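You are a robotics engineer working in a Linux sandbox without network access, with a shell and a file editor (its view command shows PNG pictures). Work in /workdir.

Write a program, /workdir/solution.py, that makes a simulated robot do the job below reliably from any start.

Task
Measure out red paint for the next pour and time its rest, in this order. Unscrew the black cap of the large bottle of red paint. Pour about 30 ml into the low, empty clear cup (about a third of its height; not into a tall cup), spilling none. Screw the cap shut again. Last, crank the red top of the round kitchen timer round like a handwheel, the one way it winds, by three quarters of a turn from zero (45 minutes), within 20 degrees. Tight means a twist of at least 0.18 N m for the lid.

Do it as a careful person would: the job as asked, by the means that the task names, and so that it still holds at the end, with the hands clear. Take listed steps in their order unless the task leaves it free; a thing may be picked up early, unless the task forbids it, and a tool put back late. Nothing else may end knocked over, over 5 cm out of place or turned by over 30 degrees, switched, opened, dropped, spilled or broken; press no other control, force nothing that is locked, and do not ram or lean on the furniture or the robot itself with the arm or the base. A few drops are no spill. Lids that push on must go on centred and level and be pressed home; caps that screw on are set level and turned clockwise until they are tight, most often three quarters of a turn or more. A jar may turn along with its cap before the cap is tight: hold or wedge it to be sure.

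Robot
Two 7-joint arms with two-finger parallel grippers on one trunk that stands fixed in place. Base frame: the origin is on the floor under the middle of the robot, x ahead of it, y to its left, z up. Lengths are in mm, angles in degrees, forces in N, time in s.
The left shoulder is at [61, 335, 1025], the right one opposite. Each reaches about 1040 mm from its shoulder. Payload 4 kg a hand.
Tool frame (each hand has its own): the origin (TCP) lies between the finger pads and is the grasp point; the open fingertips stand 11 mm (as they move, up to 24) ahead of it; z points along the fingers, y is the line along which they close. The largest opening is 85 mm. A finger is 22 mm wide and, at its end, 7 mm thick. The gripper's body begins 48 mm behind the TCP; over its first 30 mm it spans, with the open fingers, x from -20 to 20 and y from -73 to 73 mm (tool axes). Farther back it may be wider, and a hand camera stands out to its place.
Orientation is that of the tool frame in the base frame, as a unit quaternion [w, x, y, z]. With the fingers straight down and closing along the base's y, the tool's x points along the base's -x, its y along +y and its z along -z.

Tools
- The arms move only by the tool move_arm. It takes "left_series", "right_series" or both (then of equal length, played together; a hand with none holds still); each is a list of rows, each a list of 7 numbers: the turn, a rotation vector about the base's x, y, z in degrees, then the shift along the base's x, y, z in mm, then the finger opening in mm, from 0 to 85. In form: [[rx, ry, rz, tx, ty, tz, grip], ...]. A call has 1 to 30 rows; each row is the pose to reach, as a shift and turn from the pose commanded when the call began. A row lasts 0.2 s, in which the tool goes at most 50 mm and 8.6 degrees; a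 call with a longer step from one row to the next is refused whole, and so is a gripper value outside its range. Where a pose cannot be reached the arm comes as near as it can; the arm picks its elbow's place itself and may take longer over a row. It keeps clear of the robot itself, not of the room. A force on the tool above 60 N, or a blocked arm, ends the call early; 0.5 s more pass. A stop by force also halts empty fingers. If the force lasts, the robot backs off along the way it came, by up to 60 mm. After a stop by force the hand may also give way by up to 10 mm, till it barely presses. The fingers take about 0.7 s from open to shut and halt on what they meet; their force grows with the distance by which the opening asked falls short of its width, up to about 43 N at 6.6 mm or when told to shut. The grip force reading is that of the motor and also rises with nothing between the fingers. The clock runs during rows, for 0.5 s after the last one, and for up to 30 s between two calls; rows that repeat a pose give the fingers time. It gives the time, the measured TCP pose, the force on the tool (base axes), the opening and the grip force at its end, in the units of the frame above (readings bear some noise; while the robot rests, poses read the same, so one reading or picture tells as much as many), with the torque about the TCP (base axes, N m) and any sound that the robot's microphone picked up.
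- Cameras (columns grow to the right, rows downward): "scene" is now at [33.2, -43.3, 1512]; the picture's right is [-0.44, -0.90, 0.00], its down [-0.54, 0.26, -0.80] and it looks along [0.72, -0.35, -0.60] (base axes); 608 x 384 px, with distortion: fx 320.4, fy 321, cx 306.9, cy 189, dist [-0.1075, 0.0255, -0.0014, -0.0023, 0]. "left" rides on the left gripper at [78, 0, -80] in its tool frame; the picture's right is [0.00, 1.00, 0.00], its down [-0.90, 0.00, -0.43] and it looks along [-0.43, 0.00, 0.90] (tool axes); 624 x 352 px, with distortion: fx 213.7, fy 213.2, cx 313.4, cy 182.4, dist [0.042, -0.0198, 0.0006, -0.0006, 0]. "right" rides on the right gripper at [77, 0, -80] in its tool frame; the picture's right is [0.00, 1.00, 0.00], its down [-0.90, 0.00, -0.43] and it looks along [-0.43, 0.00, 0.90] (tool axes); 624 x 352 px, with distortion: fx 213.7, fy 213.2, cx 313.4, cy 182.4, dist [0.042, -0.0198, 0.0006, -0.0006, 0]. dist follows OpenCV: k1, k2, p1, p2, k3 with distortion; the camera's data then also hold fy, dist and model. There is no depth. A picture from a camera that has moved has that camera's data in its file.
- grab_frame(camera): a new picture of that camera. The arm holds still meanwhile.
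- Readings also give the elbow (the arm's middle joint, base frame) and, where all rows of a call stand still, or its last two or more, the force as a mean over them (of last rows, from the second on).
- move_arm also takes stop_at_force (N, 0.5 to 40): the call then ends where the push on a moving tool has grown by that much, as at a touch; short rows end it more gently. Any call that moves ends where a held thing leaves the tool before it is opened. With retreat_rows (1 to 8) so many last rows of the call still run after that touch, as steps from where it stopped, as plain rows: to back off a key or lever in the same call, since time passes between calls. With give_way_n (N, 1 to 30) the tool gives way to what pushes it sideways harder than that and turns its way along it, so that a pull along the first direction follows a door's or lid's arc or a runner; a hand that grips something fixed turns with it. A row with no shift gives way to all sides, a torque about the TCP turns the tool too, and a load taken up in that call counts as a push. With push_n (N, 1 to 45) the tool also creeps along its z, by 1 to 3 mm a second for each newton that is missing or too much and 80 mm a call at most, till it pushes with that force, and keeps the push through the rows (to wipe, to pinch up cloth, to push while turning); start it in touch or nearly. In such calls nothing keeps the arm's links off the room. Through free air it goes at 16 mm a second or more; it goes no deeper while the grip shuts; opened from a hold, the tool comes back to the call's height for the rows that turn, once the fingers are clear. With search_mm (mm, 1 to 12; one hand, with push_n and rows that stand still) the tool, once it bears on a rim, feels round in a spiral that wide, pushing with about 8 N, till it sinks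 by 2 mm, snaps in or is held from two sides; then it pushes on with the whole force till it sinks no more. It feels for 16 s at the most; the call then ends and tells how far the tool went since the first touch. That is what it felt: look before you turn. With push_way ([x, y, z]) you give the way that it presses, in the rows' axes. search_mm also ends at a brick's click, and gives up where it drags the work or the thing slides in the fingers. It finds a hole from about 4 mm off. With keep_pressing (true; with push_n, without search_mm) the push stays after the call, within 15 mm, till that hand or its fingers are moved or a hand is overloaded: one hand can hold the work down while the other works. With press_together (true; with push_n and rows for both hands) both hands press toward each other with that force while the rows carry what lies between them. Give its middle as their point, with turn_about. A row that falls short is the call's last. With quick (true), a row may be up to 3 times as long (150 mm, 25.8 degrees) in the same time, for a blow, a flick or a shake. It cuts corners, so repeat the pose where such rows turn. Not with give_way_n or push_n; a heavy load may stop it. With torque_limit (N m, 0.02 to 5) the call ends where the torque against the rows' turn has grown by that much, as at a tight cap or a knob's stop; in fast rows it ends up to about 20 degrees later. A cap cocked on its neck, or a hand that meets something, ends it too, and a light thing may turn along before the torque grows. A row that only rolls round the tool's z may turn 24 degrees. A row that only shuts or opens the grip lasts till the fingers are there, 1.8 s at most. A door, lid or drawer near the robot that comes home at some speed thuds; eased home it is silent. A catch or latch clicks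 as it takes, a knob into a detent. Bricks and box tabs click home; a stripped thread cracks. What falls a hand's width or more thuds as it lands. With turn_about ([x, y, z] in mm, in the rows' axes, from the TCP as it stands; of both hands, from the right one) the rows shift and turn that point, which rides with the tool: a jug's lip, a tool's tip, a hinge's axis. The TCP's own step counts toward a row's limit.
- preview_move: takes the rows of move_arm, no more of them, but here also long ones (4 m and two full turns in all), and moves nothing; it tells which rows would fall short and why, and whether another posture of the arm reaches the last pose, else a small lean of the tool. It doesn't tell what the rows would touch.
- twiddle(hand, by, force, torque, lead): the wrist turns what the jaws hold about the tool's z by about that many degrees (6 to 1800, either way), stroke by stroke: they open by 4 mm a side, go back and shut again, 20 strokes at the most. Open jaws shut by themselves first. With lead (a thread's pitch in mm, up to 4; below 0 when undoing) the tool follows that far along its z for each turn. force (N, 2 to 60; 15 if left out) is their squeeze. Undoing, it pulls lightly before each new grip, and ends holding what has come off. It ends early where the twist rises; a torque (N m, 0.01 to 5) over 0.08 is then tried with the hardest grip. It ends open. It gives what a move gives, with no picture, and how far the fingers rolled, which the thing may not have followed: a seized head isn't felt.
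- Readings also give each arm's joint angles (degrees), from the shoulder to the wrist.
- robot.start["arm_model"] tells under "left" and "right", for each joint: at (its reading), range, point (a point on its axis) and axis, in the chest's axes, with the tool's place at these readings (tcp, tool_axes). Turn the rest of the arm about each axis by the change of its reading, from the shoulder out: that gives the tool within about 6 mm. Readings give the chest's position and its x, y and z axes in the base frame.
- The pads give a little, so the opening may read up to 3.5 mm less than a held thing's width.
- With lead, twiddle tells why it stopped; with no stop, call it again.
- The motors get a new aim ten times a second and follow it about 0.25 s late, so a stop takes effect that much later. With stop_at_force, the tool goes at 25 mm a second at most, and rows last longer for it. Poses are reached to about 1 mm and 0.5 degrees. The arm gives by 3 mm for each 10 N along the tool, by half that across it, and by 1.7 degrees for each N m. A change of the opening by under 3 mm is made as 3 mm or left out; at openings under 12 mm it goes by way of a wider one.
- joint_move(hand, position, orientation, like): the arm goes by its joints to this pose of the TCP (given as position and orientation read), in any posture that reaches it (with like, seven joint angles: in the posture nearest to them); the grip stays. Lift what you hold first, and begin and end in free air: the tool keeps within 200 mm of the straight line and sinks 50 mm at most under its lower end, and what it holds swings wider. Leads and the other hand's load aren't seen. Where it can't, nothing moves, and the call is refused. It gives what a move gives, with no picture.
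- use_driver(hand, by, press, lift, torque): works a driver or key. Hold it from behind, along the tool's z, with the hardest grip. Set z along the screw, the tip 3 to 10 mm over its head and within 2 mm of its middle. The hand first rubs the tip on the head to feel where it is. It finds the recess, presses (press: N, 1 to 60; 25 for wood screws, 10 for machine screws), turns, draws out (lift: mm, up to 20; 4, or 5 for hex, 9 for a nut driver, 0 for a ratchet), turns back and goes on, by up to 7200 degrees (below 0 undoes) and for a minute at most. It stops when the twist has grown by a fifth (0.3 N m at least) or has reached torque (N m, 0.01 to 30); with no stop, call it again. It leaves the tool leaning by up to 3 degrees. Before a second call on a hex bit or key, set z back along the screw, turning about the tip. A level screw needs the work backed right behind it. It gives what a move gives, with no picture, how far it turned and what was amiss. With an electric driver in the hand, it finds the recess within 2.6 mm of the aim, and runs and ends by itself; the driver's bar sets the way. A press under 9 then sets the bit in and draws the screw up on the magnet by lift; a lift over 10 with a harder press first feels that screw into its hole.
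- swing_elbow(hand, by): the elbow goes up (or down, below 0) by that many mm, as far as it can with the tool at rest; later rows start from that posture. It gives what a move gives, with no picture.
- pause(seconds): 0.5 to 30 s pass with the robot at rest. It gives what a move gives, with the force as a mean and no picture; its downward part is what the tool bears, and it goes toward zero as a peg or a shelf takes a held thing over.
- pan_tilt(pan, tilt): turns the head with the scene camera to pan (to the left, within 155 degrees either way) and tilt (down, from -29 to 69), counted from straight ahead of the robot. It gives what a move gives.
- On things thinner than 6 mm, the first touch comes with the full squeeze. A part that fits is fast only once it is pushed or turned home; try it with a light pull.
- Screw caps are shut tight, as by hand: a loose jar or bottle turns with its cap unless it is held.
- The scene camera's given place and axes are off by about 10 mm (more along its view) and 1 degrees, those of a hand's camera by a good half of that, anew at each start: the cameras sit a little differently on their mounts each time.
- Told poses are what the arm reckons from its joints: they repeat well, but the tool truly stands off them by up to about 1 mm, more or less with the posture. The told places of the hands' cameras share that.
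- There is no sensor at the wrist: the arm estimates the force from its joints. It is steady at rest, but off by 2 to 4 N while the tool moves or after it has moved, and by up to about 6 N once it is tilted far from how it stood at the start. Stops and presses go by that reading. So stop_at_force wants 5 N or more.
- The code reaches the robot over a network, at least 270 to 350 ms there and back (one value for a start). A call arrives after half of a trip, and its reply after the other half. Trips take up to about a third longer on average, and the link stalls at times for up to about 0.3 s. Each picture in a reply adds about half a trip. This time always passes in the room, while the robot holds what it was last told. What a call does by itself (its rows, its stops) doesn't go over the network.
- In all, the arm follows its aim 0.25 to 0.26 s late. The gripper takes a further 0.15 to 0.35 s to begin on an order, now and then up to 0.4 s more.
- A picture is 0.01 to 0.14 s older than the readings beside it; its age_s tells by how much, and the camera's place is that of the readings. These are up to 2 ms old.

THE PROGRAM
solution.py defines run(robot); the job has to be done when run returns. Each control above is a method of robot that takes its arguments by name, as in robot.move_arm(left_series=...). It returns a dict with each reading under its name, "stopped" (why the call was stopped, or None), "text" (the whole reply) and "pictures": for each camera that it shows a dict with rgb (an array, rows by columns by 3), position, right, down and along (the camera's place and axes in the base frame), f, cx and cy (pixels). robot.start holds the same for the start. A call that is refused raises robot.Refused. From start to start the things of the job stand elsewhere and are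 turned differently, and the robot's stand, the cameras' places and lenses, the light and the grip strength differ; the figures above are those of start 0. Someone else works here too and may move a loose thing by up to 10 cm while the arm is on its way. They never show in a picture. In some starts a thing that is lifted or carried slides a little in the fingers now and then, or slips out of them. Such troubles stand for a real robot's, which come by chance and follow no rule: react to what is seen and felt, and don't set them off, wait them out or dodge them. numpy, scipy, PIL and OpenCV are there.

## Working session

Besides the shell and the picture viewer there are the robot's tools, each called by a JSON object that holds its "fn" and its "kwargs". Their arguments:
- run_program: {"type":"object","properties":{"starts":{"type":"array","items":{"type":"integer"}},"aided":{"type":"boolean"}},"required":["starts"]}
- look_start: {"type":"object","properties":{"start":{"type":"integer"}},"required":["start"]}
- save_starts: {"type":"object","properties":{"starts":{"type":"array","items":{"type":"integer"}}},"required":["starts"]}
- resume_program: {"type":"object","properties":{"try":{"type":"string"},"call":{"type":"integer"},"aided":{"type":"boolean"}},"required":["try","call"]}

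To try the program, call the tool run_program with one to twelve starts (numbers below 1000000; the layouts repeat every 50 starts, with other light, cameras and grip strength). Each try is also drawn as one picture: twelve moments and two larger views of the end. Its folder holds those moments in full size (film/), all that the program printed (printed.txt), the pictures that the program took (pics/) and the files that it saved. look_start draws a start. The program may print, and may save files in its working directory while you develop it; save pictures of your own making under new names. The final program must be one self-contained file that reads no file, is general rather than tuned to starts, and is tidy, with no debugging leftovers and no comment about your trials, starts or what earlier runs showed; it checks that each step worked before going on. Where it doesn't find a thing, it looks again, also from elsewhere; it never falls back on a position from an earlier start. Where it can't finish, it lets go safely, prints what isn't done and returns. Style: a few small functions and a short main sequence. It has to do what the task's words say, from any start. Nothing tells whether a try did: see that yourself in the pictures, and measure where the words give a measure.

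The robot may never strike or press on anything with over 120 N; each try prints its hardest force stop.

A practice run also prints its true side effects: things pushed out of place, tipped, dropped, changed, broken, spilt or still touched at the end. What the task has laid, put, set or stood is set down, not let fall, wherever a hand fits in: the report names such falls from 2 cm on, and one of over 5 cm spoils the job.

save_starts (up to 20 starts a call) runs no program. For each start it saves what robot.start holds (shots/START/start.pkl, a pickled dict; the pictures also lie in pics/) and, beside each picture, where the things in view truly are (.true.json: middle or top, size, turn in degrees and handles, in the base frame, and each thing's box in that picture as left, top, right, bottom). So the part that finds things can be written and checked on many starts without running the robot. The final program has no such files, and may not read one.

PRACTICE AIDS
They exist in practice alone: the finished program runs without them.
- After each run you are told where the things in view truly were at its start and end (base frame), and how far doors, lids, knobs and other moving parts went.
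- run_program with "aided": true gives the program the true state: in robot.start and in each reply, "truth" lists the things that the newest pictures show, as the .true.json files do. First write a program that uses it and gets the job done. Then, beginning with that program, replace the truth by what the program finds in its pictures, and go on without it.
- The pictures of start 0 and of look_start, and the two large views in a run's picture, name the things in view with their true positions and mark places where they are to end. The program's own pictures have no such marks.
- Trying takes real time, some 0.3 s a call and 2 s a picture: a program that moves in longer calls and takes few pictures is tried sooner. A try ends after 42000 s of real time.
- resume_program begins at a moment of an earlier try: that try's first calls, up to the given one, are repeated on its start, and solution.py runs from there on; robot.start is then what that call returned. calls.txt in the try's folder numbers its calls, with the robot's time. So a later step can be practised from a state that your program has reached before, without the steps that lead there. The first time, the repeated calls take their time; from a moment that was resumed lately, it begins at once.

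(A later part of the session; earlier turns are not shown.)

```bash
cd /workdir/dev && cat p4.py p5.py
```

```text
# ---------------------------------------------------------------- finding and measuring

def lookouts(arm):
    """Poses from which a hand's camera overlooks the table; the first is the parking pose."""
    return [aim((x, y * arm.side, ALOFT), -inward * arm.side, pitch)
            for x, y, inward, pitch in ((520, 420, 0, 42), (520, 130, 20, 42), (660, 420, 30, 35), (660, 0, 35, 35))]


def survey(bench, arms):
    """Calibrate the hand cameras, then find the table's edge and the three things."""
    for arm in arms:
        arm.go(place(np.array([480, 400 * arm.side, 1080]) - arm.pose[:3, 3]) @ arm.pose)
    views = []
    for arm in arms:
        arm.park()
        shots = []
        for pose in lookouts(arm)[1::-1]:
            arm.go(pose, pose)
            picture = arm.look().picture
            shots.append((*mount_error(picture, arm.measured()), picture))
        arm.mount = max(shots, key=lambda shot: shot[1])[0]
        log('mount', arm.name, [(s[0][:3, 3].round(1), round(s[1], 2)) for s in shots])  # DEBUG
        views += [View(picture, arm.mount) for _, _, picture in shots]
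    bench.edge = table_edge(views)
    for name in SCORES:
        bench.places[name], score = search(name, views, bench.spots(name))
        log('survey', name, bench.places[name], score)  # DEBUG
        if score < 0.6:
            look_around(bench, arms, name)


def look_around(bench, arms, name):
    """Search the whole table for a thing, from one place after another."""
    views = []
    for arm in arms:
        for pose in lookouts(arm):
            arm.travel(pose)
            views.append(arm.look())
        arm.park()
    bench.places[name], score = search(name, views, bench.spots(name))
    log('look_around', name, bench.places[name], score)  # DEBUG
    if score < 0.5:
        raise Trouble(f"the {name} is not to be seen")


def locate(bench, view, name):
    """The exact place of a thing that stands within 13 cm of where it was, or None."""
    parts, reaches = {"bottle": (["foot", "shoulder"], (12, 8, 5, 3, 2)), "timer": (["dome"], (8, 5, 3, 2)),
                      "cup": (["rim"], (4, 3, 2))}[name]
    spots = bench.spots(name)
    for radius in (15, 130):
        spot, score = search(name, [view], spots[apart(spots, bench.places[name]) < radius])
        pose, share = fit_parts(view, parts, place(spot), STANDING, reaches)
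        log('locate', name, radius, spot, round(score, 2), pose[:3, 3].round(1), round(share, 2))  # DEBUG
        if score > 0.55 and share > 0.55:
            return pose[:3, 3]
    return None


def still_there(bench, arm, name):
    """Look for a thing again and note its place; tells whether it stands about where it did."""
    before, spot = bench.places[name], locate(bench, arm.look(), name)
    if spot is None:
        look_around(bench, [arm], name)
        return False
    bench.places[name] = spot
    return apart(spot, before) < 15


def approach(bench, arm, name, way):
    """Go through the poses toward a thing, looking at each; gives up when the thing has been moved."""
    for pose in way:
        (arm.travel if pose is way[0] else arm.go)(pose)
        if not still_there(bench, arm, name):
            return False
    return True


def in_hand(arm):
    """Measure anew how the held thing sits between the pads; gives its pose in the base frame."""
    view, tool = arm.look(), arm.measured()
    fits = []
    for slide in sorted(np.mgrid[-18:19:6, :1, -12:13:6].reshape(3, -1).T, key=np.linalg.norm):
        fits.append(fit_parts(view, arm.parts, tool @ place(slide) @ arm.load, GRIPPED, (12, 8, 5, 3, 2)))
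        if fits[-1][1] > 0.7:
            break
    pose, share = max(fits, key=lambda fit: fit[1])
    if share < 0.45:
        raise Trouble(f"the {arm.name} hand's load is not to be seen")
    arm.load = np.linalg.inv(tool) @ pose
    log('in_hand', arm.parts, len(fits), round(share, 2), 'mid', apply(pose, 74 * UP).round(1), 'cap', apply(pose, 141 * UP).round(1), 'lean', np.degrees(pose[:2, 2]).round(1), 'in tool', apply(arm.load, 141 * UP).round(1), np.degrees(arm.load[:3, 2]).round(1))  # DEBUG
    return pose


def paint_in(view, cup):
    """Millilitres in the cup, from how high the red stands on its far wall."""
    (r0, z0), (r1, z1) = CUP_INSIDE
    heights = np.arange(z0, z1 - 4, 0.2)
    radii = np.interp(heights, (z0, z1), (r0, r1))
    far = bearing(cup - view.eye) + np.arange(-60, 61, 5)
    wall = cup + np.array([ring(r, z, far) for r, z in zip(radii, heights)])
    redness = view.at(view.redness, wall)
    red = view.at(view.red, wall) > 0.5
    if red[:10].mean() < 0.2:
        return 0.0
    half = (np.median(redness[red]) + np.percentile(redness, 15)) / 2
    top = min(int(np.percentile((redness > half).sum(0), 45)), len(heights) - 1)
    return np.pi * (heights[top] - z0) * (r0 ** 2 + r0 * radii[top] + radii[top] ** 2) / 3000


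def read_scale(view, timer):
    """Bearing of one of the dial's numerals, which stand 60 apart, and of the base's red mark (None if hidden)."""
    angles = bearing(view.eye - timer) + np.arange(-60, 60)

    def relief(image, radius, heights):
        band = np.mean([view.at(image, timer + ring(radius, z, angles)) for z in heights], 0)
        return band - median_filter(band, 41, mode="mirror")

    ink, mark = relief(view.darkness, 30.5, range(43, 48)), relief(view.redness + view.grey, 31, range(24, 31))
    numeral = np.degrees(np.angle(ink @ np.exp(6j * np.radians(angles)))) / 6
    log('scale', round(numeral, 1), round(abs(ink @ np.exp(6j * np.radians(angles)))), round(angles[mark.argmax()], 1), round(mark.max(), 1))  # DEBUG
    return numeral, angles[mark.argmax()] if mark.max() > 20 else None


# ---------------------------------------------------------------- the bottle

def close_on_bottle(arm, grip):
    arm.go(grip, step=12)
    arm.load = np.linalg.inv(side_grip(0, 0))
    return 45 < arm.grip(0) < 53


def take_bottle(bench, arm):
    for _ in range(5):
        grip = plan_grip(bench, arm, bench.places["bottle"])[1]
        if approach(bench, arm, "bottle", [raised(backed(grip, 2 * STANDOFF), 115), backed(grip, STANDOFF)]):
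            grip = side_grip(bench.places["bottle"], bearing(grip[:3, 2]))
            arm.go(backed(grip, STANDOFF - 15))
            if close_on_bottle(arm, grip):
                arm.parts = ["shoulder", "cap"]
                return
            release(arm)
    raise Trouble("the bottle could not be gripped")


def carry(arm, goal):
    height = TABLE + GRIP_HEIGHT + 90
    arm.go(raised(arm.pose, height - arm.pose[2, 3]), raised(goal, height - goal[2, 3]), goal, step=20, turn_step=4)


def stand_bottle(arm, grip):
    """Carry the bottle to a spot, let it settle upright on the table and take it anew."""
    carry(arm, raised(grip, 30))
    drop = apply(in_hand(arm), solid(FOOT))[:, 2].min() - TABLE
    arm.move(raised(arm.pose, -drop - 1.5), step=5)
    arm.grip(70)
    if not close_on_bottle(arm, side_grip(apply(in_hand(arm), 120 * UP) * [1, 1, 0] + TABLE * UP, bearing(grip[:3, 2]))):
        raise Trouble("the bottle could not be gripped anew")


def unscrew(holder, turner):
    top = apply(in_hand(holder), 151 * UP)
    seat = aim(top, bearing(top - turner.shoulder), 90)
    turner.opening = 60
    turner.travel(backed(seat, 28))
    turner.go(seat, seat, step=10)
    if not 33 < turner.grip(0) < 39:
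        raise Trouble("the cap could not be gripped")
    for _ in range(3):
        if "come off" in turner.twiddle(by=-540, force=40, torque=1.5, lead=-3):
            break
    else:
        raise Trouble("the cap does not come off")
    off = turner.pose
    turner.go(raised(off, top[2] + 28 - off[2, 3]), step=8)
    holder.parts, turner.parts, turner.load = ["shoulder", "neck"], ["held cap"], np.linalg.inv(aim(151 * UP, 0, 90))
    turner.look()
    return (off[:3, 3] - apply(in_hand(holder), 141 * UP)) * [1, 1, 0]


def dose(holder, turner, grip, cup):
    roll, ml = 60, 0.0
    holder.go(poured(holder, grip, roll), turn_step=3)
    while roll < 115:
        before, ml = ml, paint_in(turner.look(), cup)
        log('roll', roll, 'ml', round(ml, 1))  # DEBUG
        if ml + max(ml - before, 0) > PAINT_ML - 1 and ml > 20:
            break
        if ml - before < 0.4:
            roll += 0.5 if ml else 1 if roll > 79 else 2
            holder.go(poured(holder, grip, roll))
    holder.go(poured(holder, grip, roll - 12), turn_step=4.1)
    holder.robot.pause(seconds=2)
    log('poured', paint_in(turner.look(), cup))  # DEBUG
    holder.go(poured(holder, grip, 0), turn_step=4)


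def pour(bench, holder, turner):
    for _ in range(4):
        turner.park()
        grip = plan_pour(bench, holder)[1]
        carry(holder, poured(holder, grip, 0))
        if approach(bench, turner, "cup", [plan_watch(bench, turner, bearing(grip[:3, 2]))[1]]):
            break
    in_hand(holder)
    cup = bench.places["cup"]
    grip = place((cup - apply(poured(holder, grip, 88) @ holder.load, 153 * UP)) * [1, 1, 0]) @ grip
    dose(holder, turner, grip, cup)
    turner.park()


def screw_on(holder, turner, miss):
    top = apply(in_hand(holder), 151 * UP) + miss
    seat = aim(top, bearing(top - turner.shoulder), 90)
    log('miss', miss.round(1))  # DEBUG
    turner.travel(raised(seat, 34))
    turner.look()
    turner.move(raised(seat, -2), step=3, stop_at_force=6)
    log('seat', turner.pose[2, 3] - top[2])  # DEBUG
    holder.look()
    for _ in range(3):
        if turner.twiddle(by=540, force=30, torque=CAP_TORQUE, lead=3):
            break
    turner.grip(60)
    turner.go(raised(turner.pose, 28))
    turner.opening = 85
    turner.park()
    holder.parts = ["shoulder", "cap"]
    in_hand(holder)


def release(arm):
    arm.grip(85)
    arm.go(backed(arm.pose, STANDOFF), step=15)
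    arm.park()


# ---------------------------------------------------------------- the timer

def crank(arm, timer, first, angle):
    """Turn the top clockwise under the fingertips, pressing so that the base stays; gives the hand's turn."""
    start = on_dial(timer, first)
    down = -UP - 0.25 * ring(1, 0, [bearing(timer - arm.shoulder)])[0]
    arm.opening = DIAL_GAP
    arm.go(raised(start, 25), raised(start, 12), raised(start, 6), start, step=20)
    before = arm.measured()
    arm.move(*[start] * 12, *[on_dial(timer, first - turn) for turn in np.linspace(0, angle, 15)[1:]],
             push_n=DIAL_PUSH, push_way=down.tolist())
    turned = -change(before, arm.pose)[1][2]
    arm.move(place(-0.7 * max(arm.read("ft_force")[2] - 4, 0) * down) @ arm.pose, step=10)
    arm.grip(85)
    arm.move(raised(arm.pose, 50), step=25)
    arm.pose = arm.measured()
    return turned


def wind_timer(bench, arms):
    wound, zero = 0.0, None
    for _ in range(5):
        arm = min(arms, key=lambda arm: plan_strokes(bench, arm)[0])
        first = plan_strokes(bench, arm)[1]
        reading = before_dial(bench.places["timer"], first)
        if approach(bench, arm, "timer", [raised(reading, 130), reading]):
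            break
        arm.park()
    for _ in range(8):
        still_there(bench, arm, "timer")
        timer = bench.places["timer"]
        numeral, mark = read_scale(arm.look(), timer)
        zero = mark if mark is not None else numeral if zero is None else zero
        wound += (zero - numeral - wound + 45) % 60 - 45
        log('wound', round(wound, 1))  # DEBUG
        if wound > TIMER_TURN - 4:
            break
        wound += crank(arm, timer, first, min(STROKE, TIMER_TURN + 4 - wound))
        arm.go(raised(on_dial(timer, first - STROKE / 2), 35), raised(on_dial(timer, first), 35), before_dial(timer, first))
    arm.park()


def run(robot):
    bench, arms = Bench(), (Arm(robot, "left"), Arm(robot, "right"))
    survey(bench, arms)
    holder, turner = min((arms, arms[::-1]), key=lambda pair: plan_grip(bench, pair[0], bench.places["bottle"])[0]
                         + plan_work(bench, *pair)[0] + plan_pour(bench, pair[0])[0])
    take_bottle(bench, holder)
    home, work = holder.pose, plan_work(bench, holder, turner)[1]
    stand_bottle(holder, work)
    miss = unscrew(holder, turner)
    pour(bench, holder, turner)
    stand_bottle(holder, work)
    screw_on(holder, turner, miss)
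    stand_bottle(holder, home)
    release(holder)
    wind_timer(bench, arms)
```

```bash
cd /workdir/dev && cat rec.py lib.py build.sh xb.sh ed.py lg.sh sum.py; ls; ls ../runs | tail -20
```

```text
import pickle as _pickle, time as _time, traceback as _tb
_log = open('log.txt', 'w')
def log(*a): print(*a, file=_log, flush=True)
class _Rec:
    def __init__(s, robot):
        s._r = robot; s.start = robot.start; s.Refused = robot.Refused; s.last = robot.start; s.n = 0; s.tt = {}; s.f = open('frames.pkl', 'wb')
    def __getattr__(s, name):
        def call(**k):
            try: r = getattr(s._r, name)(**k)
            except s._r.Refused as e:
                log('REFUSED', name, str(e)[:300]); raise
            s.n += 1
            who = '>'.join(f.name for f in _tb.extract_stack() if f.filename.endswith('solution.py') and f.name not in ('call', 'run', '<module>', 'go', 'move'))
            if 'left_position' in r:
                s.last = r
                hs = [k['hand']] if 'hand' in k else [h for h in ('left', 'right') if h + '_series' in k]
                ex = ' / '.join(l for l in r['text'].split('\n') if not l.startswith(('left', 'right', 'chest', 'head', 'time')))
                log(f"#{s.n} t={r['time']} {who} {name}", *[f"{h} p={r[h+'_position']} F={r[h+'_ft_force']} T={r[h+'_torque']} gap={r[h+'_finger_gap']} J={[round(j) for j in r[h+'_joint angles']]}" for h in hs], ex)
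            elif name == 'preview_move': log(f"#{s.n} {who} preview", r['text'][:250])
            for c, p in r.get('pictures', {}).items():
                q = dict(p); q['rgb'] = cv2.imencode('.png', p['rgb'])[1]
                _pickle.dump(dict(n=s.n, who=who, cam=c, pic=q, truth=r.get('truth'), last={a: b for a, b in s.last.items() if a not in ('pictures', 'truth')}), s.f); s.f.flush()
            if r.get('truth'):
                tt = {t['name']: f"{t['name'][:7]} {[round(x) for x in t['centre']]} y{t.get('yaw','')} t{t.get('tilt','')} {t.get('now','')}" for t in r['truth'] if t['name'] in ('large paint bottle', 'clean paint cup', 'dial', 'kitchen timer') or t['name'] == 'lid' and 30 < t['size'][0] < 45}
                new = [v for k, v in tt.items() if s.tt.get(k) != v]; s.tt.update(tt)
                if new: log(f'#{s.n}   truth', '; '.join(new))
            return r
        return call
_run = run
def run(robot):
    _run(_Rec(robot))
import sys; sys.path.insert(0,'/workdir/dev')
from off import *
def log(*a): print(*a)
exec(''.join(open(f).read() for f in sorted(glob.glob('/workdir/dev/p[0-9].py'))))
def mounts(F):
    M={}
    for h in('left','right'):
        c=[mount_error(f['pic'],tcp(f['last'],h)) for f in [f for f in F if f['cam']==h and f['last'][h+'_finger_gap']>84][:2]]
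        if c: M[h]=max(c,key=lambda x:x[1])[0]
    M['scene']=np.eye(4)
    return M
def draw(view,clouds,k=3,col=(0,255,0),im=None):
    if im is None: im=cv2.resize(view.picture['rgb'],None,fx=k,fy=k,interpolation=cv2.INTER_CUBIC)
    for c in clouds:
        for p in view.project(c): cv2.circle(im,tuple(int(x) for x in((p+.5)*k*8-4)),8,col,-1,cv2.LINE_AA,3)
    return im
#!/bin/bash
# build.sh dev | final
cd /workdir
if [ "$1" = final ]; then cat dev/p[0-9].py | grep -v '# DEBUG' > solution.py; else cat dev/p[0-9].py dev/rec.py > solution.py; fi
python3 -m py_compile solution.py; rm -rf __pycache__; wc -l solution.py
#!/bin/bash
cd /workdir; cat dev/p[0-9].py dev/$1.py dev/rec.py > solution.py; python3 -m py_compile solution.py; rm -rf __pycache__; date
def sub(f,a,b):
    f='/workdir/dev/'+f+'.py'; s=open(f).read(); assert a in s,(f,a); open(f,'w').write(s.replace(a,b))
def cut(f,a,b,new):
    f='/workdir/dev/'+f+'.py'; s=open(f).read(); i=s.index(a); j=s.index(b,i) if b else len(s); open(f,'w').write(s[:i]+new+s[j:])
#!/bin/bash
sed 's/ move_arm//; s/, /,/g; s/\.0\b//g' /workdir/runs/$1/log.txt | cut -c1-${2:-200}
import sys,re
for d in sys.argv[1:]:
    L=open(d+'/log.txt').read().split('\n'); print('==',d)
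    sq=lambda s:re.sub(r'\s+',' ',s).replace('[ ','[').replace(', ',',')
    r=[l.split() for l in L if l.startswith('roll')]
    print(' dose',' '.join(f'{a[1]}:{a[3]}' for a in r if float(a[3])>0),'|',[round(float(l.split()[1]),1) for l in L if l.startswith('poured')])
    for l in L:
        if l.startswith(('seat','miss','REFUSED','look_around','closed','TROUBLE')): print(' ',sq(l)[:120])
        elif 'stopped' in l or 'rolled' in l or 'sound' in l: print(' ',' '.join(l.split()[:3]),sq(l[l.index('gap='):]).replace('the commanded pose','tcp')[:150])
    print(' wound',[l.split()[1] for l in L if l.startswith('wound')])
base.py
build.sh
e1.py
e2.py
e3.py
e4.py
e5.py
e6.py
ed.py
fing.pkl
fing0.py
fing1.py
fitprof.py
lay.pkl
lay.py
lg.sh
lib.py
mont.py
off.py
old_p4.txt
p0.py
p1.py
p2.py
p3.py
p4.py
p5.py
rec.py
sum.py
tcup.py
theld.py
tplan.py
tplan2.py
tsearch.py
v0.py
x1.py
xb.sh
011_start4
011_start7
012_start4
012_start7
013_start1
014_start1
015_start1
015_start2
015_start6
016_start1
016_start2
016_start6
017_start1
017_start2
018_start2
018_start3
018_start4
018_start5
018_start6
018_start7
```

```bash
cd /workdir && dev/lg.sh 018_start2 230 | grep -v -E 'roll |dose' | head -150
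```

```text
#1 t=2.1 survey left p=[479.5,400.8,1080.3] F=[-1.1,-0.9,2] T=[0.15,-0.26,-0.04] gap=85.1 J=[-41,21,-46,81,15,84,176] 
#1   truth large p [787,146,854] y43 t0 ; clean p [793,48,802] y-71 t0 ; dial [874,-216,828] y t 0; lid [787,146,921] y43 t0 
#2 t=4.6 survey right p=[479.8,-400.1,1080.6] F=[-0.3,1,-0.6] T=[-0.09,-0.14,0.13] gap=85.1 J=[-41,21,-46,80,15,84,176] 
#3 t=10.9 survey>park>travel left p=[480.4,400.4,1080.1] F=[-0.5,0.9,2] T=[-0.13,-0.14,-0.09] gap=85.1 J=[-17,16,-11,81,3,83,11] 
#4 t=16.1 survey>park>travel joint_move left p=[535.3,425.7,1019.7] F=[-0.6,1.7,1.1] T=[-0.16,-0.02,-0.27] gap=85.1 J=[-79,14,-67,127,-14,1,32] 
#5 t=17.3 survey>park>travel left p=[519.6,420,1020.1] F=[0.3,1.1,1.8] T=[-0.1,0.23,-0.25] gap=85.1 J=[-87,13,-75,130,-14,1,32] 
#6 t=20.8 survey left p=[519.3,129.6,1019.4] F=[0.8,0.8,0.3] T=[-0.17,0.06,-0.28] gap=85.1 J=[9,7,-19,127,-77,-8,73] 
#8 t=24.9 survey left p=[519.9,420.2,1020] F=[0,0.8,2] T=[-0.22,0,-0.35] gap=85.1 J=[-88,14,-76,130,-11,0,30] 
mount left [(array([ 3. , 3.1,-0.7]),np.float64(0.9)),(array([ 2.5, 3.2,-1.1]),np.float64(0.96))]
#10 t=31.9 survey>park>travel right p=[479.9,-400,1080.1] F=[0.2,-0.6,-0.4] T=[0.2,0.02,0.11] gap=85.1 J=[-17,16,-10,82,3,83,12] 
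#11 t=37.1 survey>park>travel joint_move right p=[535.7,-426.2,1020] F=[1.1,0.5,-0.7] T=[0.11,-0.16,-0.15] gap=85.1 J=[-80,14,-68,127,-14,1,33] 
#12 t=38.2 survey>park>travel right p=[519.7,-420.4,1019.7] F=[0.6,-0.5,-0.5] T=[0.09,-0.19,-0.19] gap=85.1 J=[-87,14,-75,130,-14,0,33] 
#13 t=41.6 survey right p=[519.4,-130,1020.2] F=[-0.4,-0.7,-1.1] T=[0.07,-0.2,-0.19] gap=85.1 J=[10,7,-17,127,-78,-7,75] 
#13   truth kitchen [874,-216,797] y172 t0 
#15 t=45.7 survey right p=[519.8,-420.1,1019.8] F=[0.4,-0.8,-1] T=[0.02,-0.26,-0.11] gap=85.1 J=[-88,14,-75,130,-19,1,38] 
mount right [(array([ 2.7,-1.3,-5.9]),np.float64(0.92)),(array([ 2.6,-1. ,-6.2]),np.float64(0.98))]
survey bottle [790. 145. 780.] 0.8913476
survey timer [ 872.5 -215.   780. ] 0.9989984
survey cup [792.5  47.5 780. ] 0.8943322
#17 t=51 take_bottle>approach>travel right p=[535.5,-425.3,1020.4] F=[0.3,-0.8,-0.2] T=[-0.13,0.03,0.04] gap=85.1 J=[-80,15,-68,127,-19,1,37] 
#18 t=57.8 take_bottle>approach>travel joint_move right p=[641.5,162.8,1019.5] F=[0.3,0.5,-1.5] T=[-0.19,-0.31,-0.45] gap=85.1 J=[44,64,-39,71,-58,-91,58] 
#19 t=59 take_bottle>approach>travel right p=[642.1,162.5,985.9] F=[1.6,0.7,-1.6] T=[-0.16,-0.28,-0.28] gap=85.1 J=[45,66,-37,72,-57,-91,55] 
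locate bottle 15 [790. 145. 780.] 0.84 [787.1 145.7 780. ] 0.91
#21 t=61.5 take_bottle>approach right p=[715.7,153.6,861.3] F=[0.1,0.5,-0.9] T=[-0.04,-0.24,-0.25] gap=85.1 J=[43,81,-31,59,-51,-82,50] 
locate bottle 15 [792.5 145.  780. ] 0.94 [787.4 145.6 780. ] 0.9
#23 t=63.2 take_bottle right p=[728.3,152.5,858.7] F=[-0.5,-0.7,-0.5] T=[-0.01,-0.11,0.02] gap=85.1 J=[43,81,-30,57,-51,-80,51] 
#24 t=65.1 take_bottle>close_on_bottle right p=[786.8,145.6,851.7] F=[0.7,0.2,-0.7] T=[-0.15,-0.24,-0.48] gap=85.1 J=[41,85,-29,46,-50,-72,56] 
#25 t=67.5 take_bottle>close_on_bottle>grip right p=[787.7,145.3,852] F=[1.3,-0.2,-1] T=[-0.18,-0.21,-0.34] gap=49.5 J=[41,85,-29,46,-50,-72,56] 
#25   truth large p [787,145,854] y43 t0 ; lid [787,145,921] y43 t0 
#26 t=73.1 stand_bottle>carry right p=[704.2,340.1,882] F=[1.5,-0.9,-4.1] T=[0.19,-0.33,0.05] gap=48.8 J=[31,80,-37,61,3,-38,35] 
#26   truth large p [704,340,884] y91 t0 ; lid [703,340,951] y91 t0 
#27   truth large p [704,339,883] y91 t0 ; lid [703,340,950] y91 t0 
in_hand ['shoulder','cap'] 1 0.79 mid [703.4 339.1 883.4] cap [703.4 339.1 950.4] lean [0. 0.] in tool [67.7  0.2 -9.7] [56.9  0.1 -7.1]
#28 t=76 stand_bottle right p=[704.6,340.4,852.5] F=[0.9,0,-2.6] T=[0.13,-0.29,-0.07] gap=48.8 J=[31,83,-37,60,6,-39,33] 
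#28   truth large p [704,340,854] y91 t0 ; lid [704,340,921] y91 t0 
#29 t=77.8 stand_bottle>grip right p=[704.5,340.5,851.4] F=[1.2,-0.6,-2.2] T=[0.21,-0.3,0.04] gap=70.4 J=[31,83,-37,60,6,-39,33] 
in_hand ['shoulder','cap'] 1 0.81 mid [703.5 339.4 853.9] cap [703.8 339.8 920.9] lean [0.3 0.3] in tool [68.9  0.2 -9.6] [56.9  0.1 -6.7]
#31 t=79.5 stand_bottle>close_on_bottle right p=[703.8,339.1,852.4] F=[1.6,0.8,-2.2] T=[0.3,-0.38,-0.17] gap=70.4 J=[30,83,-38,60,6,-39,35] 
#32 t=81.8 stand_bottle>close_on_bottle>grip right p=[703.5,339.3,852.2] F=[2,0.5,-2] T=[0.23,-0.33,-0.13] gap=48.8 J=[30,83,-38,60,6,-39,34] 
in_hand ['shoulder','cap'] 1 0.81 mid [703.8 339.6 854. ] cap [704.  339.7 921. ] lean [0.2 0.1] in tool [68.3  0.2 -7.9] [56.9  0.2 -6.9]
#34 t=84.1 unscrew>travel left p=[535.5,425.9,1019.9] F=[-0.6,0.4,1] T=[-0.19,-0.05,-0.13] gap=60.5 J=[-80,15,-68,127,-11,1,30] 
#35 t=90 unscrew>travel joint_move left p=[680,339.2,1020.1] F=[-0.8,2.6,2.1] T=[-0.34,-0.09,-0.05] gap=60.5 J=[6,47,20,41,-14,94,7] 
#36 t=91.3 unscrew>travel left p=[704.4,339.8,958.4] F=[-1.2,2,2.4] T=[-0.46,-0.28,-0.02] gap=60.5 J=[5,52,19,42,-14,88,7] 
#37 t=93 unscrew left p=[704,339.8,930.9] F=[-0.5,1.2,1.1] T=[-0.18,-0.02,0.04] gap=60.5 J=[6,52,18,46,-14,83,7] 
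#38 t=95.2 unscrew>grip left p=[704,339.4,931] F=[-0.3,1.5,1.3] T=[-0.23,0.01,0.02] gap=36.1 J=[6,52,18,46,-14,83,7] 
#39 t=122 unscrew>twiddle twiddle left p=[704.5,339.7,939.5] F=[-1.2,1,1.5] T=[-0.25,-0.23,-0.03] gap=36.1 J=[13,55,44,46,-35,88,-164] fingers rolled: -360 / strokes: 3 / stopped: it has come off its thread and is still held
#39   truth lid [704,340,929] y91 t0 
#40 t=123.4 unscrew left p=[704.2,339.9,959.3] F=[-1.3,1.3,1.1] T=[-0.27,-0.26,-0.3] gap=36.1 J=[13,55,44,43,-34,91,-165] 
#40   truth lid [703,340,949] y91 t0 
in_hand ['shoulder','neck'] 1 0.83 mid [703.7 339.4 854.1] cap [704.  339.9 921.1] lean [0.3 0.4] in tool [68.4  0.2 -7.8] [56.9  0.  -6.6]
#43 t=130.7 pour>park>travel left p=[681.5,339.6,1019.9] F=[-0.8,1.4,1.7] T=[-0.16,-0.04,-0.06] gap=35.6 J=[4,47,16,41,-11,93,-10] 
#43   truth lid [681,340,1010] y-66 t1 
#44 t=137.3 pour>park>travel joint_move left p=[535.5,425.7,1019.8] F=[0.3,0,2.2] T=[-0.07,0.18,-0.1] gap=35.2 J=[-80,14,-68,127,-15,1,33] 
#44   truth lid [537,425,1018] y-82 t49 
#45 t=138.4 pour>park>travel left p=[520.2,420.7,1019.9] F=[0.3,0.9,1.4] T=[-0.04,0.06,-0.25] gap=35.2 J=[-87,14,-75,130,-15,0,33] 
#45   truth lid [522,421,1018] y-82 t49 
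#46 t=144.2 pour>carry right p=[835.4,-16.3,934.2] F=[1.3,-0.3,-2] T=[-0.01,-0.15,-0.05] gap=48.8 J=[-2,67,-37,87,9,-46,29] 
#46   truth large p [836,-16,936] y73 t0 ; lid [522,420,1018] y-82 t49 
#47 t=145.3 pour>approach>travel left p=[535.7,425.5,1019.6] F=[-0.5,0.1,1.7] T=[-0.22,0.04,-0.28] gap=35.2 J=[-80,14,-68,127,-14,1,32] 
#47   truth large p [836,-15,936] y73 t0 ; lid [537,426,1017] y-82 t49 
#48 t=148.2 pour>approach>travel joint_move left p=[678.7,194.7,1020.3] F=[-1.1,0.9,1.1] T=[-0.2,-0.02,-0.05] gap=35.2 J=[-48,53,-69,97,-3,18,64] 
#48   truth large p [836,-16,936] y73 t0 ; lid [677,197,1021] y-136 t60 
#49 t=149.9 pour>approach>travel left p=[678.6,195,901.3] F=[0.7,0.4,3.3] T=[0.03,0.18,-0.14] gap=35.2 J=[-46,67,-65,102,3,6,70] 
#49   truth large p [836,-15,936] y73 t0 ; lid [677,197,902] y-136 t60 
locate cup 15 [792.5  47.5 780. ] 1 [793.4  48.2 780. ] 0.99
in_hand ['shoulder','neck'] 1 0.84 mid [835.1 -15.6 936.2] cap [ 835.3  -15.5 1003.2] lean [0.2 0.1] in tool [68.5 -0.7 -8.3] [56.9  0.1 -7. ]
#52   truth large p [839,-16,893] y62 t59 
#53   truth large p [839,-17,893] y62 t59 
#54   truth large p [839,-17,892] y61 t62 
#56   truth large p [838,-17,890] y59 t64 
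#57   truth large p [838,-18,890] y59 t64 
#58   truth large p [839,-17,889] y58 t65 
#60   truth large p [839,-17,887] y57 t68 
#61   truth large p [839,-17,887] y57 t67 
#62   truth large p [839,-17,886] y55 t69 
#64   truth large p [839,-17,885] y53 t71 
#65   truth large p [839,-17,885] y54 t71 
#66   truth large p [839,-17,882] y52 t73 
#67   truth large p [839,-17,883] y52 t73 
#68   truth large p [839,-17,881] y50 t75 
#70   truth large p [839,-17,879] y48 t77 
#71   truth large p [839,-17,880] y48 t77 
#72   truth large p [839,-17,879] y47 t79 
#73   truth large p [839,-17,878] y47 t79 
#74   truth large p [839,-17,879] y45 t80 
#76   truth large p [839,-17,878] y44 t81 
#78   truth large p [839,-17,879] y43 t82 
#79   truth large p [839,-17,878] y43 t82 
#80   truth large p [839,-17,878] y42 t83 
#88   truth large p [839,-17,879] y42 t84 
#89   truth large p [839,-17,878] y42 t84 
#92   truth large p [839,-17,878] y41 t84 
#97   truth large p [839,-17,879] y40 t85 
#98   truth large p [839,-17,878] y40 t85 
#107   truth large p [839,-17,879] y39 t86 
#108   truth large p [839,-17,878] y39 t86 
#109   truth large p [838,-17,883] y51 t74 
poured 31.514575909067595
#112   truth large p [840,-19,936] y72 t0 
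#113 t=210.7 pour>park>travel left p=[678.5,195.1,1020.2] F=[1.1,0.2,1.4] T=[0.01,-0.06,-0.29] gap=35.2 J=[-48,53,-69,97,-2,18,62] 
#113   truth large p [840,-18,936] y72 t0 ; lid [677,197,1021] y-136 t60 
#114 t=213.5 pour>park>travel joint_move left p=[535,425.8,1020.3] F=[0.9,0.5,0] T=[-0.09,-0.03,-0.24] gap=35.2 J=[-80,15,-68,127,-20,0,38] 
#114   truth lid [533,426,1021] y-82 t48 
#115 t=214.6 pour>park>travel left p=[520,420.4,1019.7] F=[0,1,1.8] T=[-0.11,0.01,-0.24] gap=35.2 J=[-88,14,-76,130,-19,0,38] 
#115   truth lid [517,420,1021] y-82 t48 
#116 t=220.5 stand_bottle>carry right p=[704.1,339.6,882.7] F=[2.3,-0.3,-2.3] T=[-0.05,-0.24,0] gap=48.8 J=[30,80,-38,62,3,-38,36] 
#116   truth large p [704,340,884] y91 t0 ; lid [518,420,1021] y-82 t48 
in_hand ['shoulder','neck'] 1 0.82 mid [703.3 339.4 883.7] cap [704.6 340.8 950.7] lean [1.1 1.2] in tool [67.6 -0.4 -7.2] [57.  -0.  -5.4]
#118 t=223.4 stand_bottle right p=[703.8,339.6,852.3] F=[1.9,0.3,-1.7] T=[0.1,-0.1,0.19] gap=48.8 J=[31,83,-38,60,6,-39,34] 
#118   truth large p [704,340,854] y91 t0 
#119 t=225.1 stand_bottle>grip right p=[703.7,339.3,851.2] F=[2.5,0.5,-0.6] T=[0.09,-0.04,0.09] gap=70.4 J=[31,83,-38,60,6,-39,34] 
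#119   truth lid [517,420,1021] y-82 t48 
in_hand ['shoulder','neck'] 1 0.87 mid [703.6 338.9 854.3] cap [704.7 340.2 921.3] lean [1.  1.1] in tool [69.7  0.2 -7.5] [57.   0.  -5.8]
#121 t=226.8 stand_bottle>close_on_bottle right p=[703.8,339.3,852.2] F=[2.6,0.1,-1] T=[-0.03,-0.17,0.07] gap=70.4 J=[31,83,-38,60,6,-39,34] 
#122 t=228.8 stand_bottle>close_on_bottle>grip right p=[703.8,339.4,852.3] F=[2.8,0,-0.7] T=[-0.03,-0.17,0.11] gap=48.8 J=[31,83,-38,60,6,-39,34] 
in_hand ['shoulder','neck'] 1 0.82 mid [703.8 339.2 854.3] cap [704.3 339.9 921.3] lean [0.5 0.7] in tool [68.6  0.  -7.9] [56.9 -0.1 -6.4]
miss [ 0.5 -0.2  0. ]
#124 t=230.5 screw_on>travel left p=[535.3,424.9,1019.4] F=[0.9,1.1,0.9] T=[-0.21,0.14,-0.31] gap=35.2 J=[-80,15,-68,128,-19,0,38] 
#124   truth lid [533,425,1020] y-82 t48 
#125 t=237 screw_on>travel joint_move left p=[680,339.3,1019.7] F=[0.4,2.3,2.8] T=[-0.25,0.03,-0.11] gap=35.2 J=[6,47,20,41,-14,94,7] 
#125   truth lid [679,340,1022] y-78 t0 
#126 t=238.3 screw_on>travel left p=[704.9,340.3,965.2] F=[-1.2,2.5,0.3] T=[-0.37,-0.3,0.02] gap=35.2 J=[5,52,19,41,-15,89,7] 
#126   truth lid [704,341,967] y-78 t0 
#128 t=242.4 screw_on left p=[705,339.9,929.4] F=[-0.3,-0.5,4.3] T=[0.1,-0.13,0.01] gap=35.2 J=[6,53,21,46,-16,83,8] 
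#128   truth lid [704,340,931] y-78 t0 
seat -1.9301828307952746
#130 t=274.3 screw_on>twiddle twiddle left p=[704.9,339.8,927.5] F=[0.8,1.9,1.3] T=[-0.34,0.08,-0.06] gap=52.8 J=[0,52,3,46,-2,82,56] fingers rolled: 276 / strokes: 4 / stopped: the twist at the wrist rose to the torque asked for
#130   truth large p [705,340,854] y91 t0 ; lid [705,340,923] y-10 t0 
#131 t=275.7 screw_on>grip left p=[704.9,339.8,927.4] F=[0.8,1.9,1.3] T=[-0.34,0.09,-0.05] gap=59.6 J=[0,52,3,46,-2,82,56] 
#132 t=276.8 screw_on left p=[704.6,339.5,955.8] F=[1.4,1.7,0.8] T=[-0.28,0.16,0] gap=59.6 J=[0,52,3,42,-2,86,56] 
#132   truth large p [704,340,854] y91 t0 ; lid [704,340,923] y-10 t0 
#133 t=278.6 screw_on>park>travel left p=[679.1,339.2,1020.2] F=[-0.1,3,1.7] T=[-0.47,-0.02,-0.08] gap=85.1 J=[0,46,3,41,-2,93,56] 
#134 t=284.4 screw_on>park>travel joint_move left p=[535.7,426,1019.7] F=[1.5,0.1,0.9] T=[0.05,0.07,-0.25] gap=85.1 J=[-80,15,-68,127,-19,0,38] 
#135 t=285.5 screw_on>park>travel left p=[519.7,419.8,1019.6] F=[-1.1,0,-0.1] T=[0.04,-0.13,-0.15] gap=85.1 J=[-88,14,-76,130,-19,0,37] 
#135   truth large p [705,340,854] y91 t0 
#136   truth lid [705,340,923] y-10 t0 
in_hand ['shoulder','cap'] 35 0.7 mid [703.6 338.4 855.6] cap [704.4 339.2 922.6] lean [0.7 0.7] in tool [69.8  0.5 -8.6] [57.  -0.  -6.2]
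#137 t=290 stand_bottle>carry right p=[709.2,327.3,942.4] F=[1.5,-0.7,-1] T=[0.14,-0.07,-0.04] gap=37.2 J=[31,72,-35,65,-7,-38,38] stopped in row 6 (right hand): the held thing left the tool; the commanded pose is now the measured
#137   truth large p [710,337,855] y91 t5 ; lid [713,332,923] y-10 t5 
```

```bash
cd /workdir && cat dev/off.py; cat dev/tplan.py; cat dev/tplan2.py; cat dev/lay.py; ls runs/018_start3 runs/018_start3/film; ls runs/018_start3/pics | head -100 | tr '\n' ' '
```

```text
import pickle,glob,numpy as np,cv2,sys
from scipy.spatial.transform import Rotation
np.set_printoptions(precision=2,suppress=True,linewidth=170)
def frames(d):
    out=[]
    with open(d+'/frames.pkl','rb') as f:
        while True:
            try: x=pickle.load(f)
            except EOFError: break
            x['pic']['rgb']=cv2.imdecode(x['pic']['rgb'],1); x['T']={t['name']:t for t in (x['truth'] or []) if not(t['name']=='lid' and t['size'][0]<30)}; out.append(x)
    return out
def tcp(r,h):
    T=np.eye(4); w,x,y,z=r[h+'_orientation']; T[:3,:3]=Rotation.from_quat([x,y,z,w]).as_matrix(); T[:3,3]=r[h+'_position']; return T
def grid(ims,cols,name='/tmp/a.png'):
    h=max(i.shape[0] for i in ims); w=max(i.shape[1] for i in ims); m=np.zeros((h*((len(ims)+cols-1)//cols),w*cols,3),np.uint8)
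    for k,i in enumerate(ims): m[h*(k//cols):h*(k//cols)+i.shape[0],w*(k%cols):w*(k%cols)+i.shape[1]]=i if i.ndim==3 else i[...,None]
    cv2.imwrite(name,m[:,:,::-1])
import sys,time; sys.path.insert(0,'dev')
from off import *
exec(''.join(open(f'dev/p{i}.py').read() for i in range(4)))
class Rb: start=pickle.load(open('shots/0/start.pkl','rb'))
A=[Arm(Rb,'left'),Arm(Rb,'right')]
L=pickle.load(open('dev/lay.pkl','rb'))
for s,(e,P) in enumerate(L):
    b=Bench(); b.edge=e; b.places=P; o=f'{s:2}'; t=time.time()
    for H,K in(A,A[::-1]):
        g=plan_grip(b,H,P['bottle']); w=plan_work(b,H,K); p=plan_pour(b,H)
        o+=f" | {H.name[0]} g{min(g[0],99):5.2f} w{min(w[0],99):5.2f} {w[1][:2,3].round() if w[1] is not None else ''} p{min(p[0],99):5.2f} {bearing(p[1][:3,2]):4.0f}"
    c,(f,p)=plan_strokes(b,A[1]); print(o,f'| T {c:.2f} {f:.0f} {p} {time.time()-t:.0f}s')
import sys,time; sys.path.insert(0,'dev')
from off import *
exec(''.join(open(f'dev/p{i}.py').read() for i in range(4)))
class Rb: start=pickle.load(open('shots/0/start.pkl','rb'))
A=[Arm(Rb,'left'),Arm(Rb,'right')]
L=pickle.load(open('dev/lay.pkl','rb'))
for s,(e,P) in enumerate(L):
    b=Bench(); b.edge=e; b.places=P; o=f'{s:2}'; t=time.time()
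    print(s,P['timer'][:2],P['bottle'][:2],P['cup'][:2],[np.round(plan_strokes(b,a),1).tolist() for a in A])
import sys,json; sys.path.insert(0,'dev')
from off import *
exec(open('dev/p0.py').read()+open('dev/p1.py').read())
N={'bottle':'large paint bottle','cup':'clean paint cup','timer':'dial'}; L=[]
for s in range(30):
    d=pickle.load(open(f'shots/{s}/start.pkl','rb')); T={}
    for c in ['scene','left','right']:
        for t in json.load(open(f'shots/{s}/pics/000_{c}.true.json'))['things']: T[t['name']]=t
    M={h:mount_error(d['pictures'][h],tcp(d,h)) for h in('left','right')}
    e=table_edge([View(d['pictures'][h],M[h][0]) for h in M]); P={k:np.r_[T[n]['centre'][:2],780] for k,n in N.items()}
    L.append((e,P)); print(s,np.array(e),[int(p[0]-e[0]*p[1]-e[1]) for p in P.values()],[round(float(m[1]),2) for m in M.values()],end=' || ' if s%2==0 else '\n')
pickle.dump(L,open('dev/lay.pkl','wb'))
runs/018_start3:
calls.txt
film
film.png
frames.pkl
log.txt
pics
printed.txt
solution.py

runs/018_start3/film:
00_0s.png
01_25s.png
02_44s.png
03_62s.png
04_89s.png
05_137s.png
06_162s.png
07_195s.png
08_258s.png
09_312s.png
10_370s.png
11_416s.png
000_left.json 000_left.png 000_right.json 000_right.png 000_scene.json 000_scene.png 009_left.json 009_left.png 012_left.json 012_left.png 019_right.json 019_right.png 022_right.json 022_right.png 028_left.json 028_left.png 030_left.json 030_left.png 037_left.json 037_left.png 040_left.json 040_left.png 044_left.json 044_left.png 054_right.json 054_right.png 055_left.json 055_left.png 066_right.json 066_right.png 067_left.json 067_left.png 069_right.json 069_right.png 072_right.json 072_right.png 074_right.json 074_right.png 076_right.json 076_right.png 078_right.json 078_right.png 080_right.json 080_right.png 083_right.json 083_right.png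 085_right.json 085_right.png 087_right.json 087_right.png 089_right.json 089_right.png 091_right.json 091_right.png 093_right.json 093_right.png 096_right.json 096_right.png 098_right.json 098_right.png 100_right.json 100_right.png 102_right.json 102_right.png 104_right.json 104_right.png 106_right.json 106_right.png 107_right.json 107_right.png 108_right.json 108_right.png 110_right.json 110_right.png 111_right.json 111_right.png 112_right.json 112_right.png 113_right.json 113_right.png 114_right.json 114_right.png 115_right.json 115_right.png 117_right.json 117_right.png 120_right.json 120_right.png 127_left.json 127_left.png 131_left.json 131_left.png 134_left.json 134_left.png 139_right.json 139_right.png 141_left.json 141_left.png 149_left.json 149_left.png 
```

```bash
cd /workdir && for s in 6 7; do echo == $s; dev/lg.sh 018_start$s 170 | grep -v -E '^roll |dose|survey|^mount' | grep -E 'truth|in_hand|stopped|seat' | grep -v -E 'truth large p \[[0-9,-]+\] y-?[0-9]+ t[5-8][0-9] $' | cut -c1-150; done
```

```text
== 6
#1   truth large p [809,35,854] y-171 t0 ; clean p [800,-67,802] y-53 t0 ; dial [665,-268,828] y t 0; kitchen [665,-268,797] y-134 t0 
#6   truth lid [809,35,921] y-171 t0 
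#26   truth large p [678,-159,883] y172 t0 ; lid [678,-159,950] y172 t0 
#27   truth large p [678,-159,884] y172 t0 ; lid [678,-159,951] y172 t0 
in_hand ['shoulder','cap'] 1 0.75 mid [ 676.5 -159.4  884.1] cap [ 676.3 -159.3  951.1] lean [-0.1  0.1] in tool [68.9 -0.3 -9.2] [56.9 -0.1 -7. ]
#28   truth large p [677,-160,854] y172 t0 ; lid [677,-159,921] y172 t0 
#29   truth large p [678,-160,854] y172 t0 ; lid [678,-160,921] y172 t0 
in_hand ['shoulder','cap'] 1 0.77 mid [ 676.3 -159.9  854.8] cap [ 676.3 -159.9  921.8] lean [-0.  -0.1] in tool [71.1  0.3 -9.1] [56.9  0.1 -6.9]
in_hand ['shoulder','cap'] 1 0.75 mid [ 676.3 -159.8  854.5] cap [ 676.3 -159.9  921.5] lean [-0.  -0.1] in tool [68.5 -0.  -8.7] [56.9  0.  -6.9]
#35   truth large p [678,-159,854] y172 t0 ; lid [678,-159,921] y172 t0 
#39   truth large p [677,-159,854] y172 t0 ; lid [677,-160,929] y162 t0 
#40   truth lid [677,-160,948] y162 t0 
#42   truth lid [677,-159,948] y162 t0 
in_hand ['shoulder','neck'] 1 0.94 mid [ 675.9 -159.5  854.6] cap [ 676.3 -159.7  921.6] lean [ 0.3 -0.2] in tool [68.6 -0.2 -8.8] [56.9 -0.1 -6.5]
#43   truth large p [678,-159,854] y172 t0 ; lid [659,-164,1009] y0 t1 
#44   truth lid [541,-425,1014] y-36 t49 
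#45   truth lid [526,-420,1015] y-36 t49 
#46   truth large p [845,-5,936] y-178 t0 
#47   truth lid [541,-425,1014] y-36 t49 
#48   truth lid [688,-207,1015] y7 t61 
#49   truth lid [687,-210,898] y7 t61 
in_hand ['shoulder','neck'] 1 0.9 mid [843.3  -5.7 936.4] cap [ 843.9   -5.8 1003.4] lean [ 0.5 -0.2] in tool [69.1  0.1 -8.5] [56.9 -0.  -6.4]
#102   truth large p [847,0,937] y-178 t0 
#103   truth large p [847,0,936] y-178 t0 ; lid [686,-210,1017] y7 t61 
#104   truth lid [539,-426,1016] y-36 t49 
#105   truth lid [523,-420,1016] y-36 t49 
#106   truth large p [677,-160,884] y172 t0 
in_hand ['shoulder','neck'] 1 0.89 mid [ 675.3 -159.7  884.9] cap [ 676.7 -160.9  951.8] lean [ 1.2 -1. ] in tool [69.2 -0.6 -7.8] [57.  -0.1 -5.3]
#108   truth large p [677,-160,854] y172 t0 
in_hand ['shoulder','neck'] 1 0.91 mid [ 675.4 -159.5  854.7] cap [ 676.8 -160.5  921.7] lean [ 1.2 -0.9] in tool [68.9 -0.7 -8. ] [57.  -0.2 -5.4]
in_hand ['shoulder','neck'] 1 0.9 mid [ 675.6 -159.9  854.8] cap [ 676.3 -160.4  921.8] lean [ 0.6 -0.5] in tool [68.9 -0.4 -8.3] [57.  -0.1 -6.1]
#114   truth lid [539,-426,1016] y-36 t49 
#115   truth lid [655,-166,1020] y-10 t1 
#116   truth lid [676,-161,966] y-10 t1 
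#118 t=227.1 screw_on right p=[677.2,-160,938.3] F=[0.1,-0.3,2.6] T=[0.1,-0.28,-0.02] gap=35.2 J=[21,52,16,46,-12,84,6] stopped in row 13 (right hand)
#118   truth lid [676,-160,938] y-10 t1 
seat 6.470989255186055
#120   truth large p [674,-157,854] y162 t0 ; lid [674,-158,921] y-112 t0 
#125   truth large p [674,-158,854] y162 t0 
#126   truth large p [674,-157,854] y162 t0 
in_hand ['shoulder','cap'] 1 0.73 mid [ 673.  -157.7  854.7] cap [ 673.2 -158.1  921.7] lean [ 0.1 -0.4] in tool [ 68.4  -0.2 -12.2] [56.9  0.1 -6.6]
#127 t=287.5 stand_bottle>carry left p=[691,-139.4,946.4] F=[1.1,-0.2,-0.6] T=[0.13,-0.1,-0.22] gap=0 J=[27,56,-14,99,0,-58,12] stopped in row 7 (left
#127   truth large p [683,-140,856] y136 t19 ; lid [702,-128,919] y-137 t19 
== 7
#1   truth large p [778,213,854] y73 t0 ; clean p [767,74,802] y-167 t0 ; dial [812,-353,828] y t 0; lid [778,213,921] y73 t0 
#2   truth kitchen [812,-353,797] y9 t0 
#26   truth large p [696,360,884] y86 t0 ; lid [696,360,951] y86 t0 
#27   truth large p [696,360,883] y86 t0 ; lid [696,360,950] y86 t0 
in_hand ['shoulder','cap'] 1 0.8 mid [696.1 359.7 883.4] cap [696.  359.3 950.4] lean [-0.1 -0.3] in tool [67.5  0.6 -9.1] [56.8  0.2 -7.3]
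#28   truth large p [697,361,854] y86 t0 ; lid [697,360,921] y86 t0 
#29   truth lid [697,361,921] y86 t0 
in_hand ['shoulder','cap'] 1 0.75 mid [696.8 359.9 854.2] cap [697.2 360.1 921.2] lean [0.4 0.1] in tool [69.3  0.8 -8. ] [56.9  0.3 -6.8]
#32   truth large p [697,360,854] y86 t0 ; lid [697,360,921] y86 t0 
in_hand ['shoulder','cap'] 1 0.76 mid [697.1 359.8 854. ] cap [697.5 359.9 921. ] lean [0.4 0.1] in tool [68.5  0.4 -8.5] [56.9  0.2 -6.7]
#39   truth large p [697,361,854] y86 t0 ; lid [697,360,929] y86 t0 
#40   truth lid [697,360,950] y84 t0 
#41   truth lid [697,360,949] y84 t0 
in_hand ['shoulder','neck'] 1 0.86 mid [696.9 359.8 854.2] cap [697.2 360.  921.2] lean [0.2 0.2] in tool [68.7  0.1 -8.7] [56.9  0.1 -6.7]
#43   truth lid [678,359,1010] y-80 t0 
#44   truth lid [539,426,1014] y-98 t48 
#45   truth lid [524,420,1015] y-98 t48 
#46   truth large p [811,12,893] y75 t1 ; lid [525,420,1015] y-98 t48 
#47   truth lid [540,426,1014] y-98 t48 
#48   truth lid [649,211,1016] y-146 t60 
#49   truth lid [648,211,897] y-146 t60 
in_hand ['shoulder','neck'] 35 0.56 mid [800.1   9.6 904.8] cap [811.4  12.  970.8] lean [9.7 2. ] in tool [37.   0.2 -3. ] [57.2  3.1  2.6]
#103   truth large p [792,32,887] y75 t3 ; clean p [758,85,802] y-163 t0 
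#104   truth lid [649,211,1016] y-146 t60 
#105   truth lid [537,426,1017] y-98 t48 
#106   truth lid [522,420,1017] y-98 t48 
#107   truth large p [698,361,855] y93 t2 ; clean p [705,132,802] y-118 t0 
```

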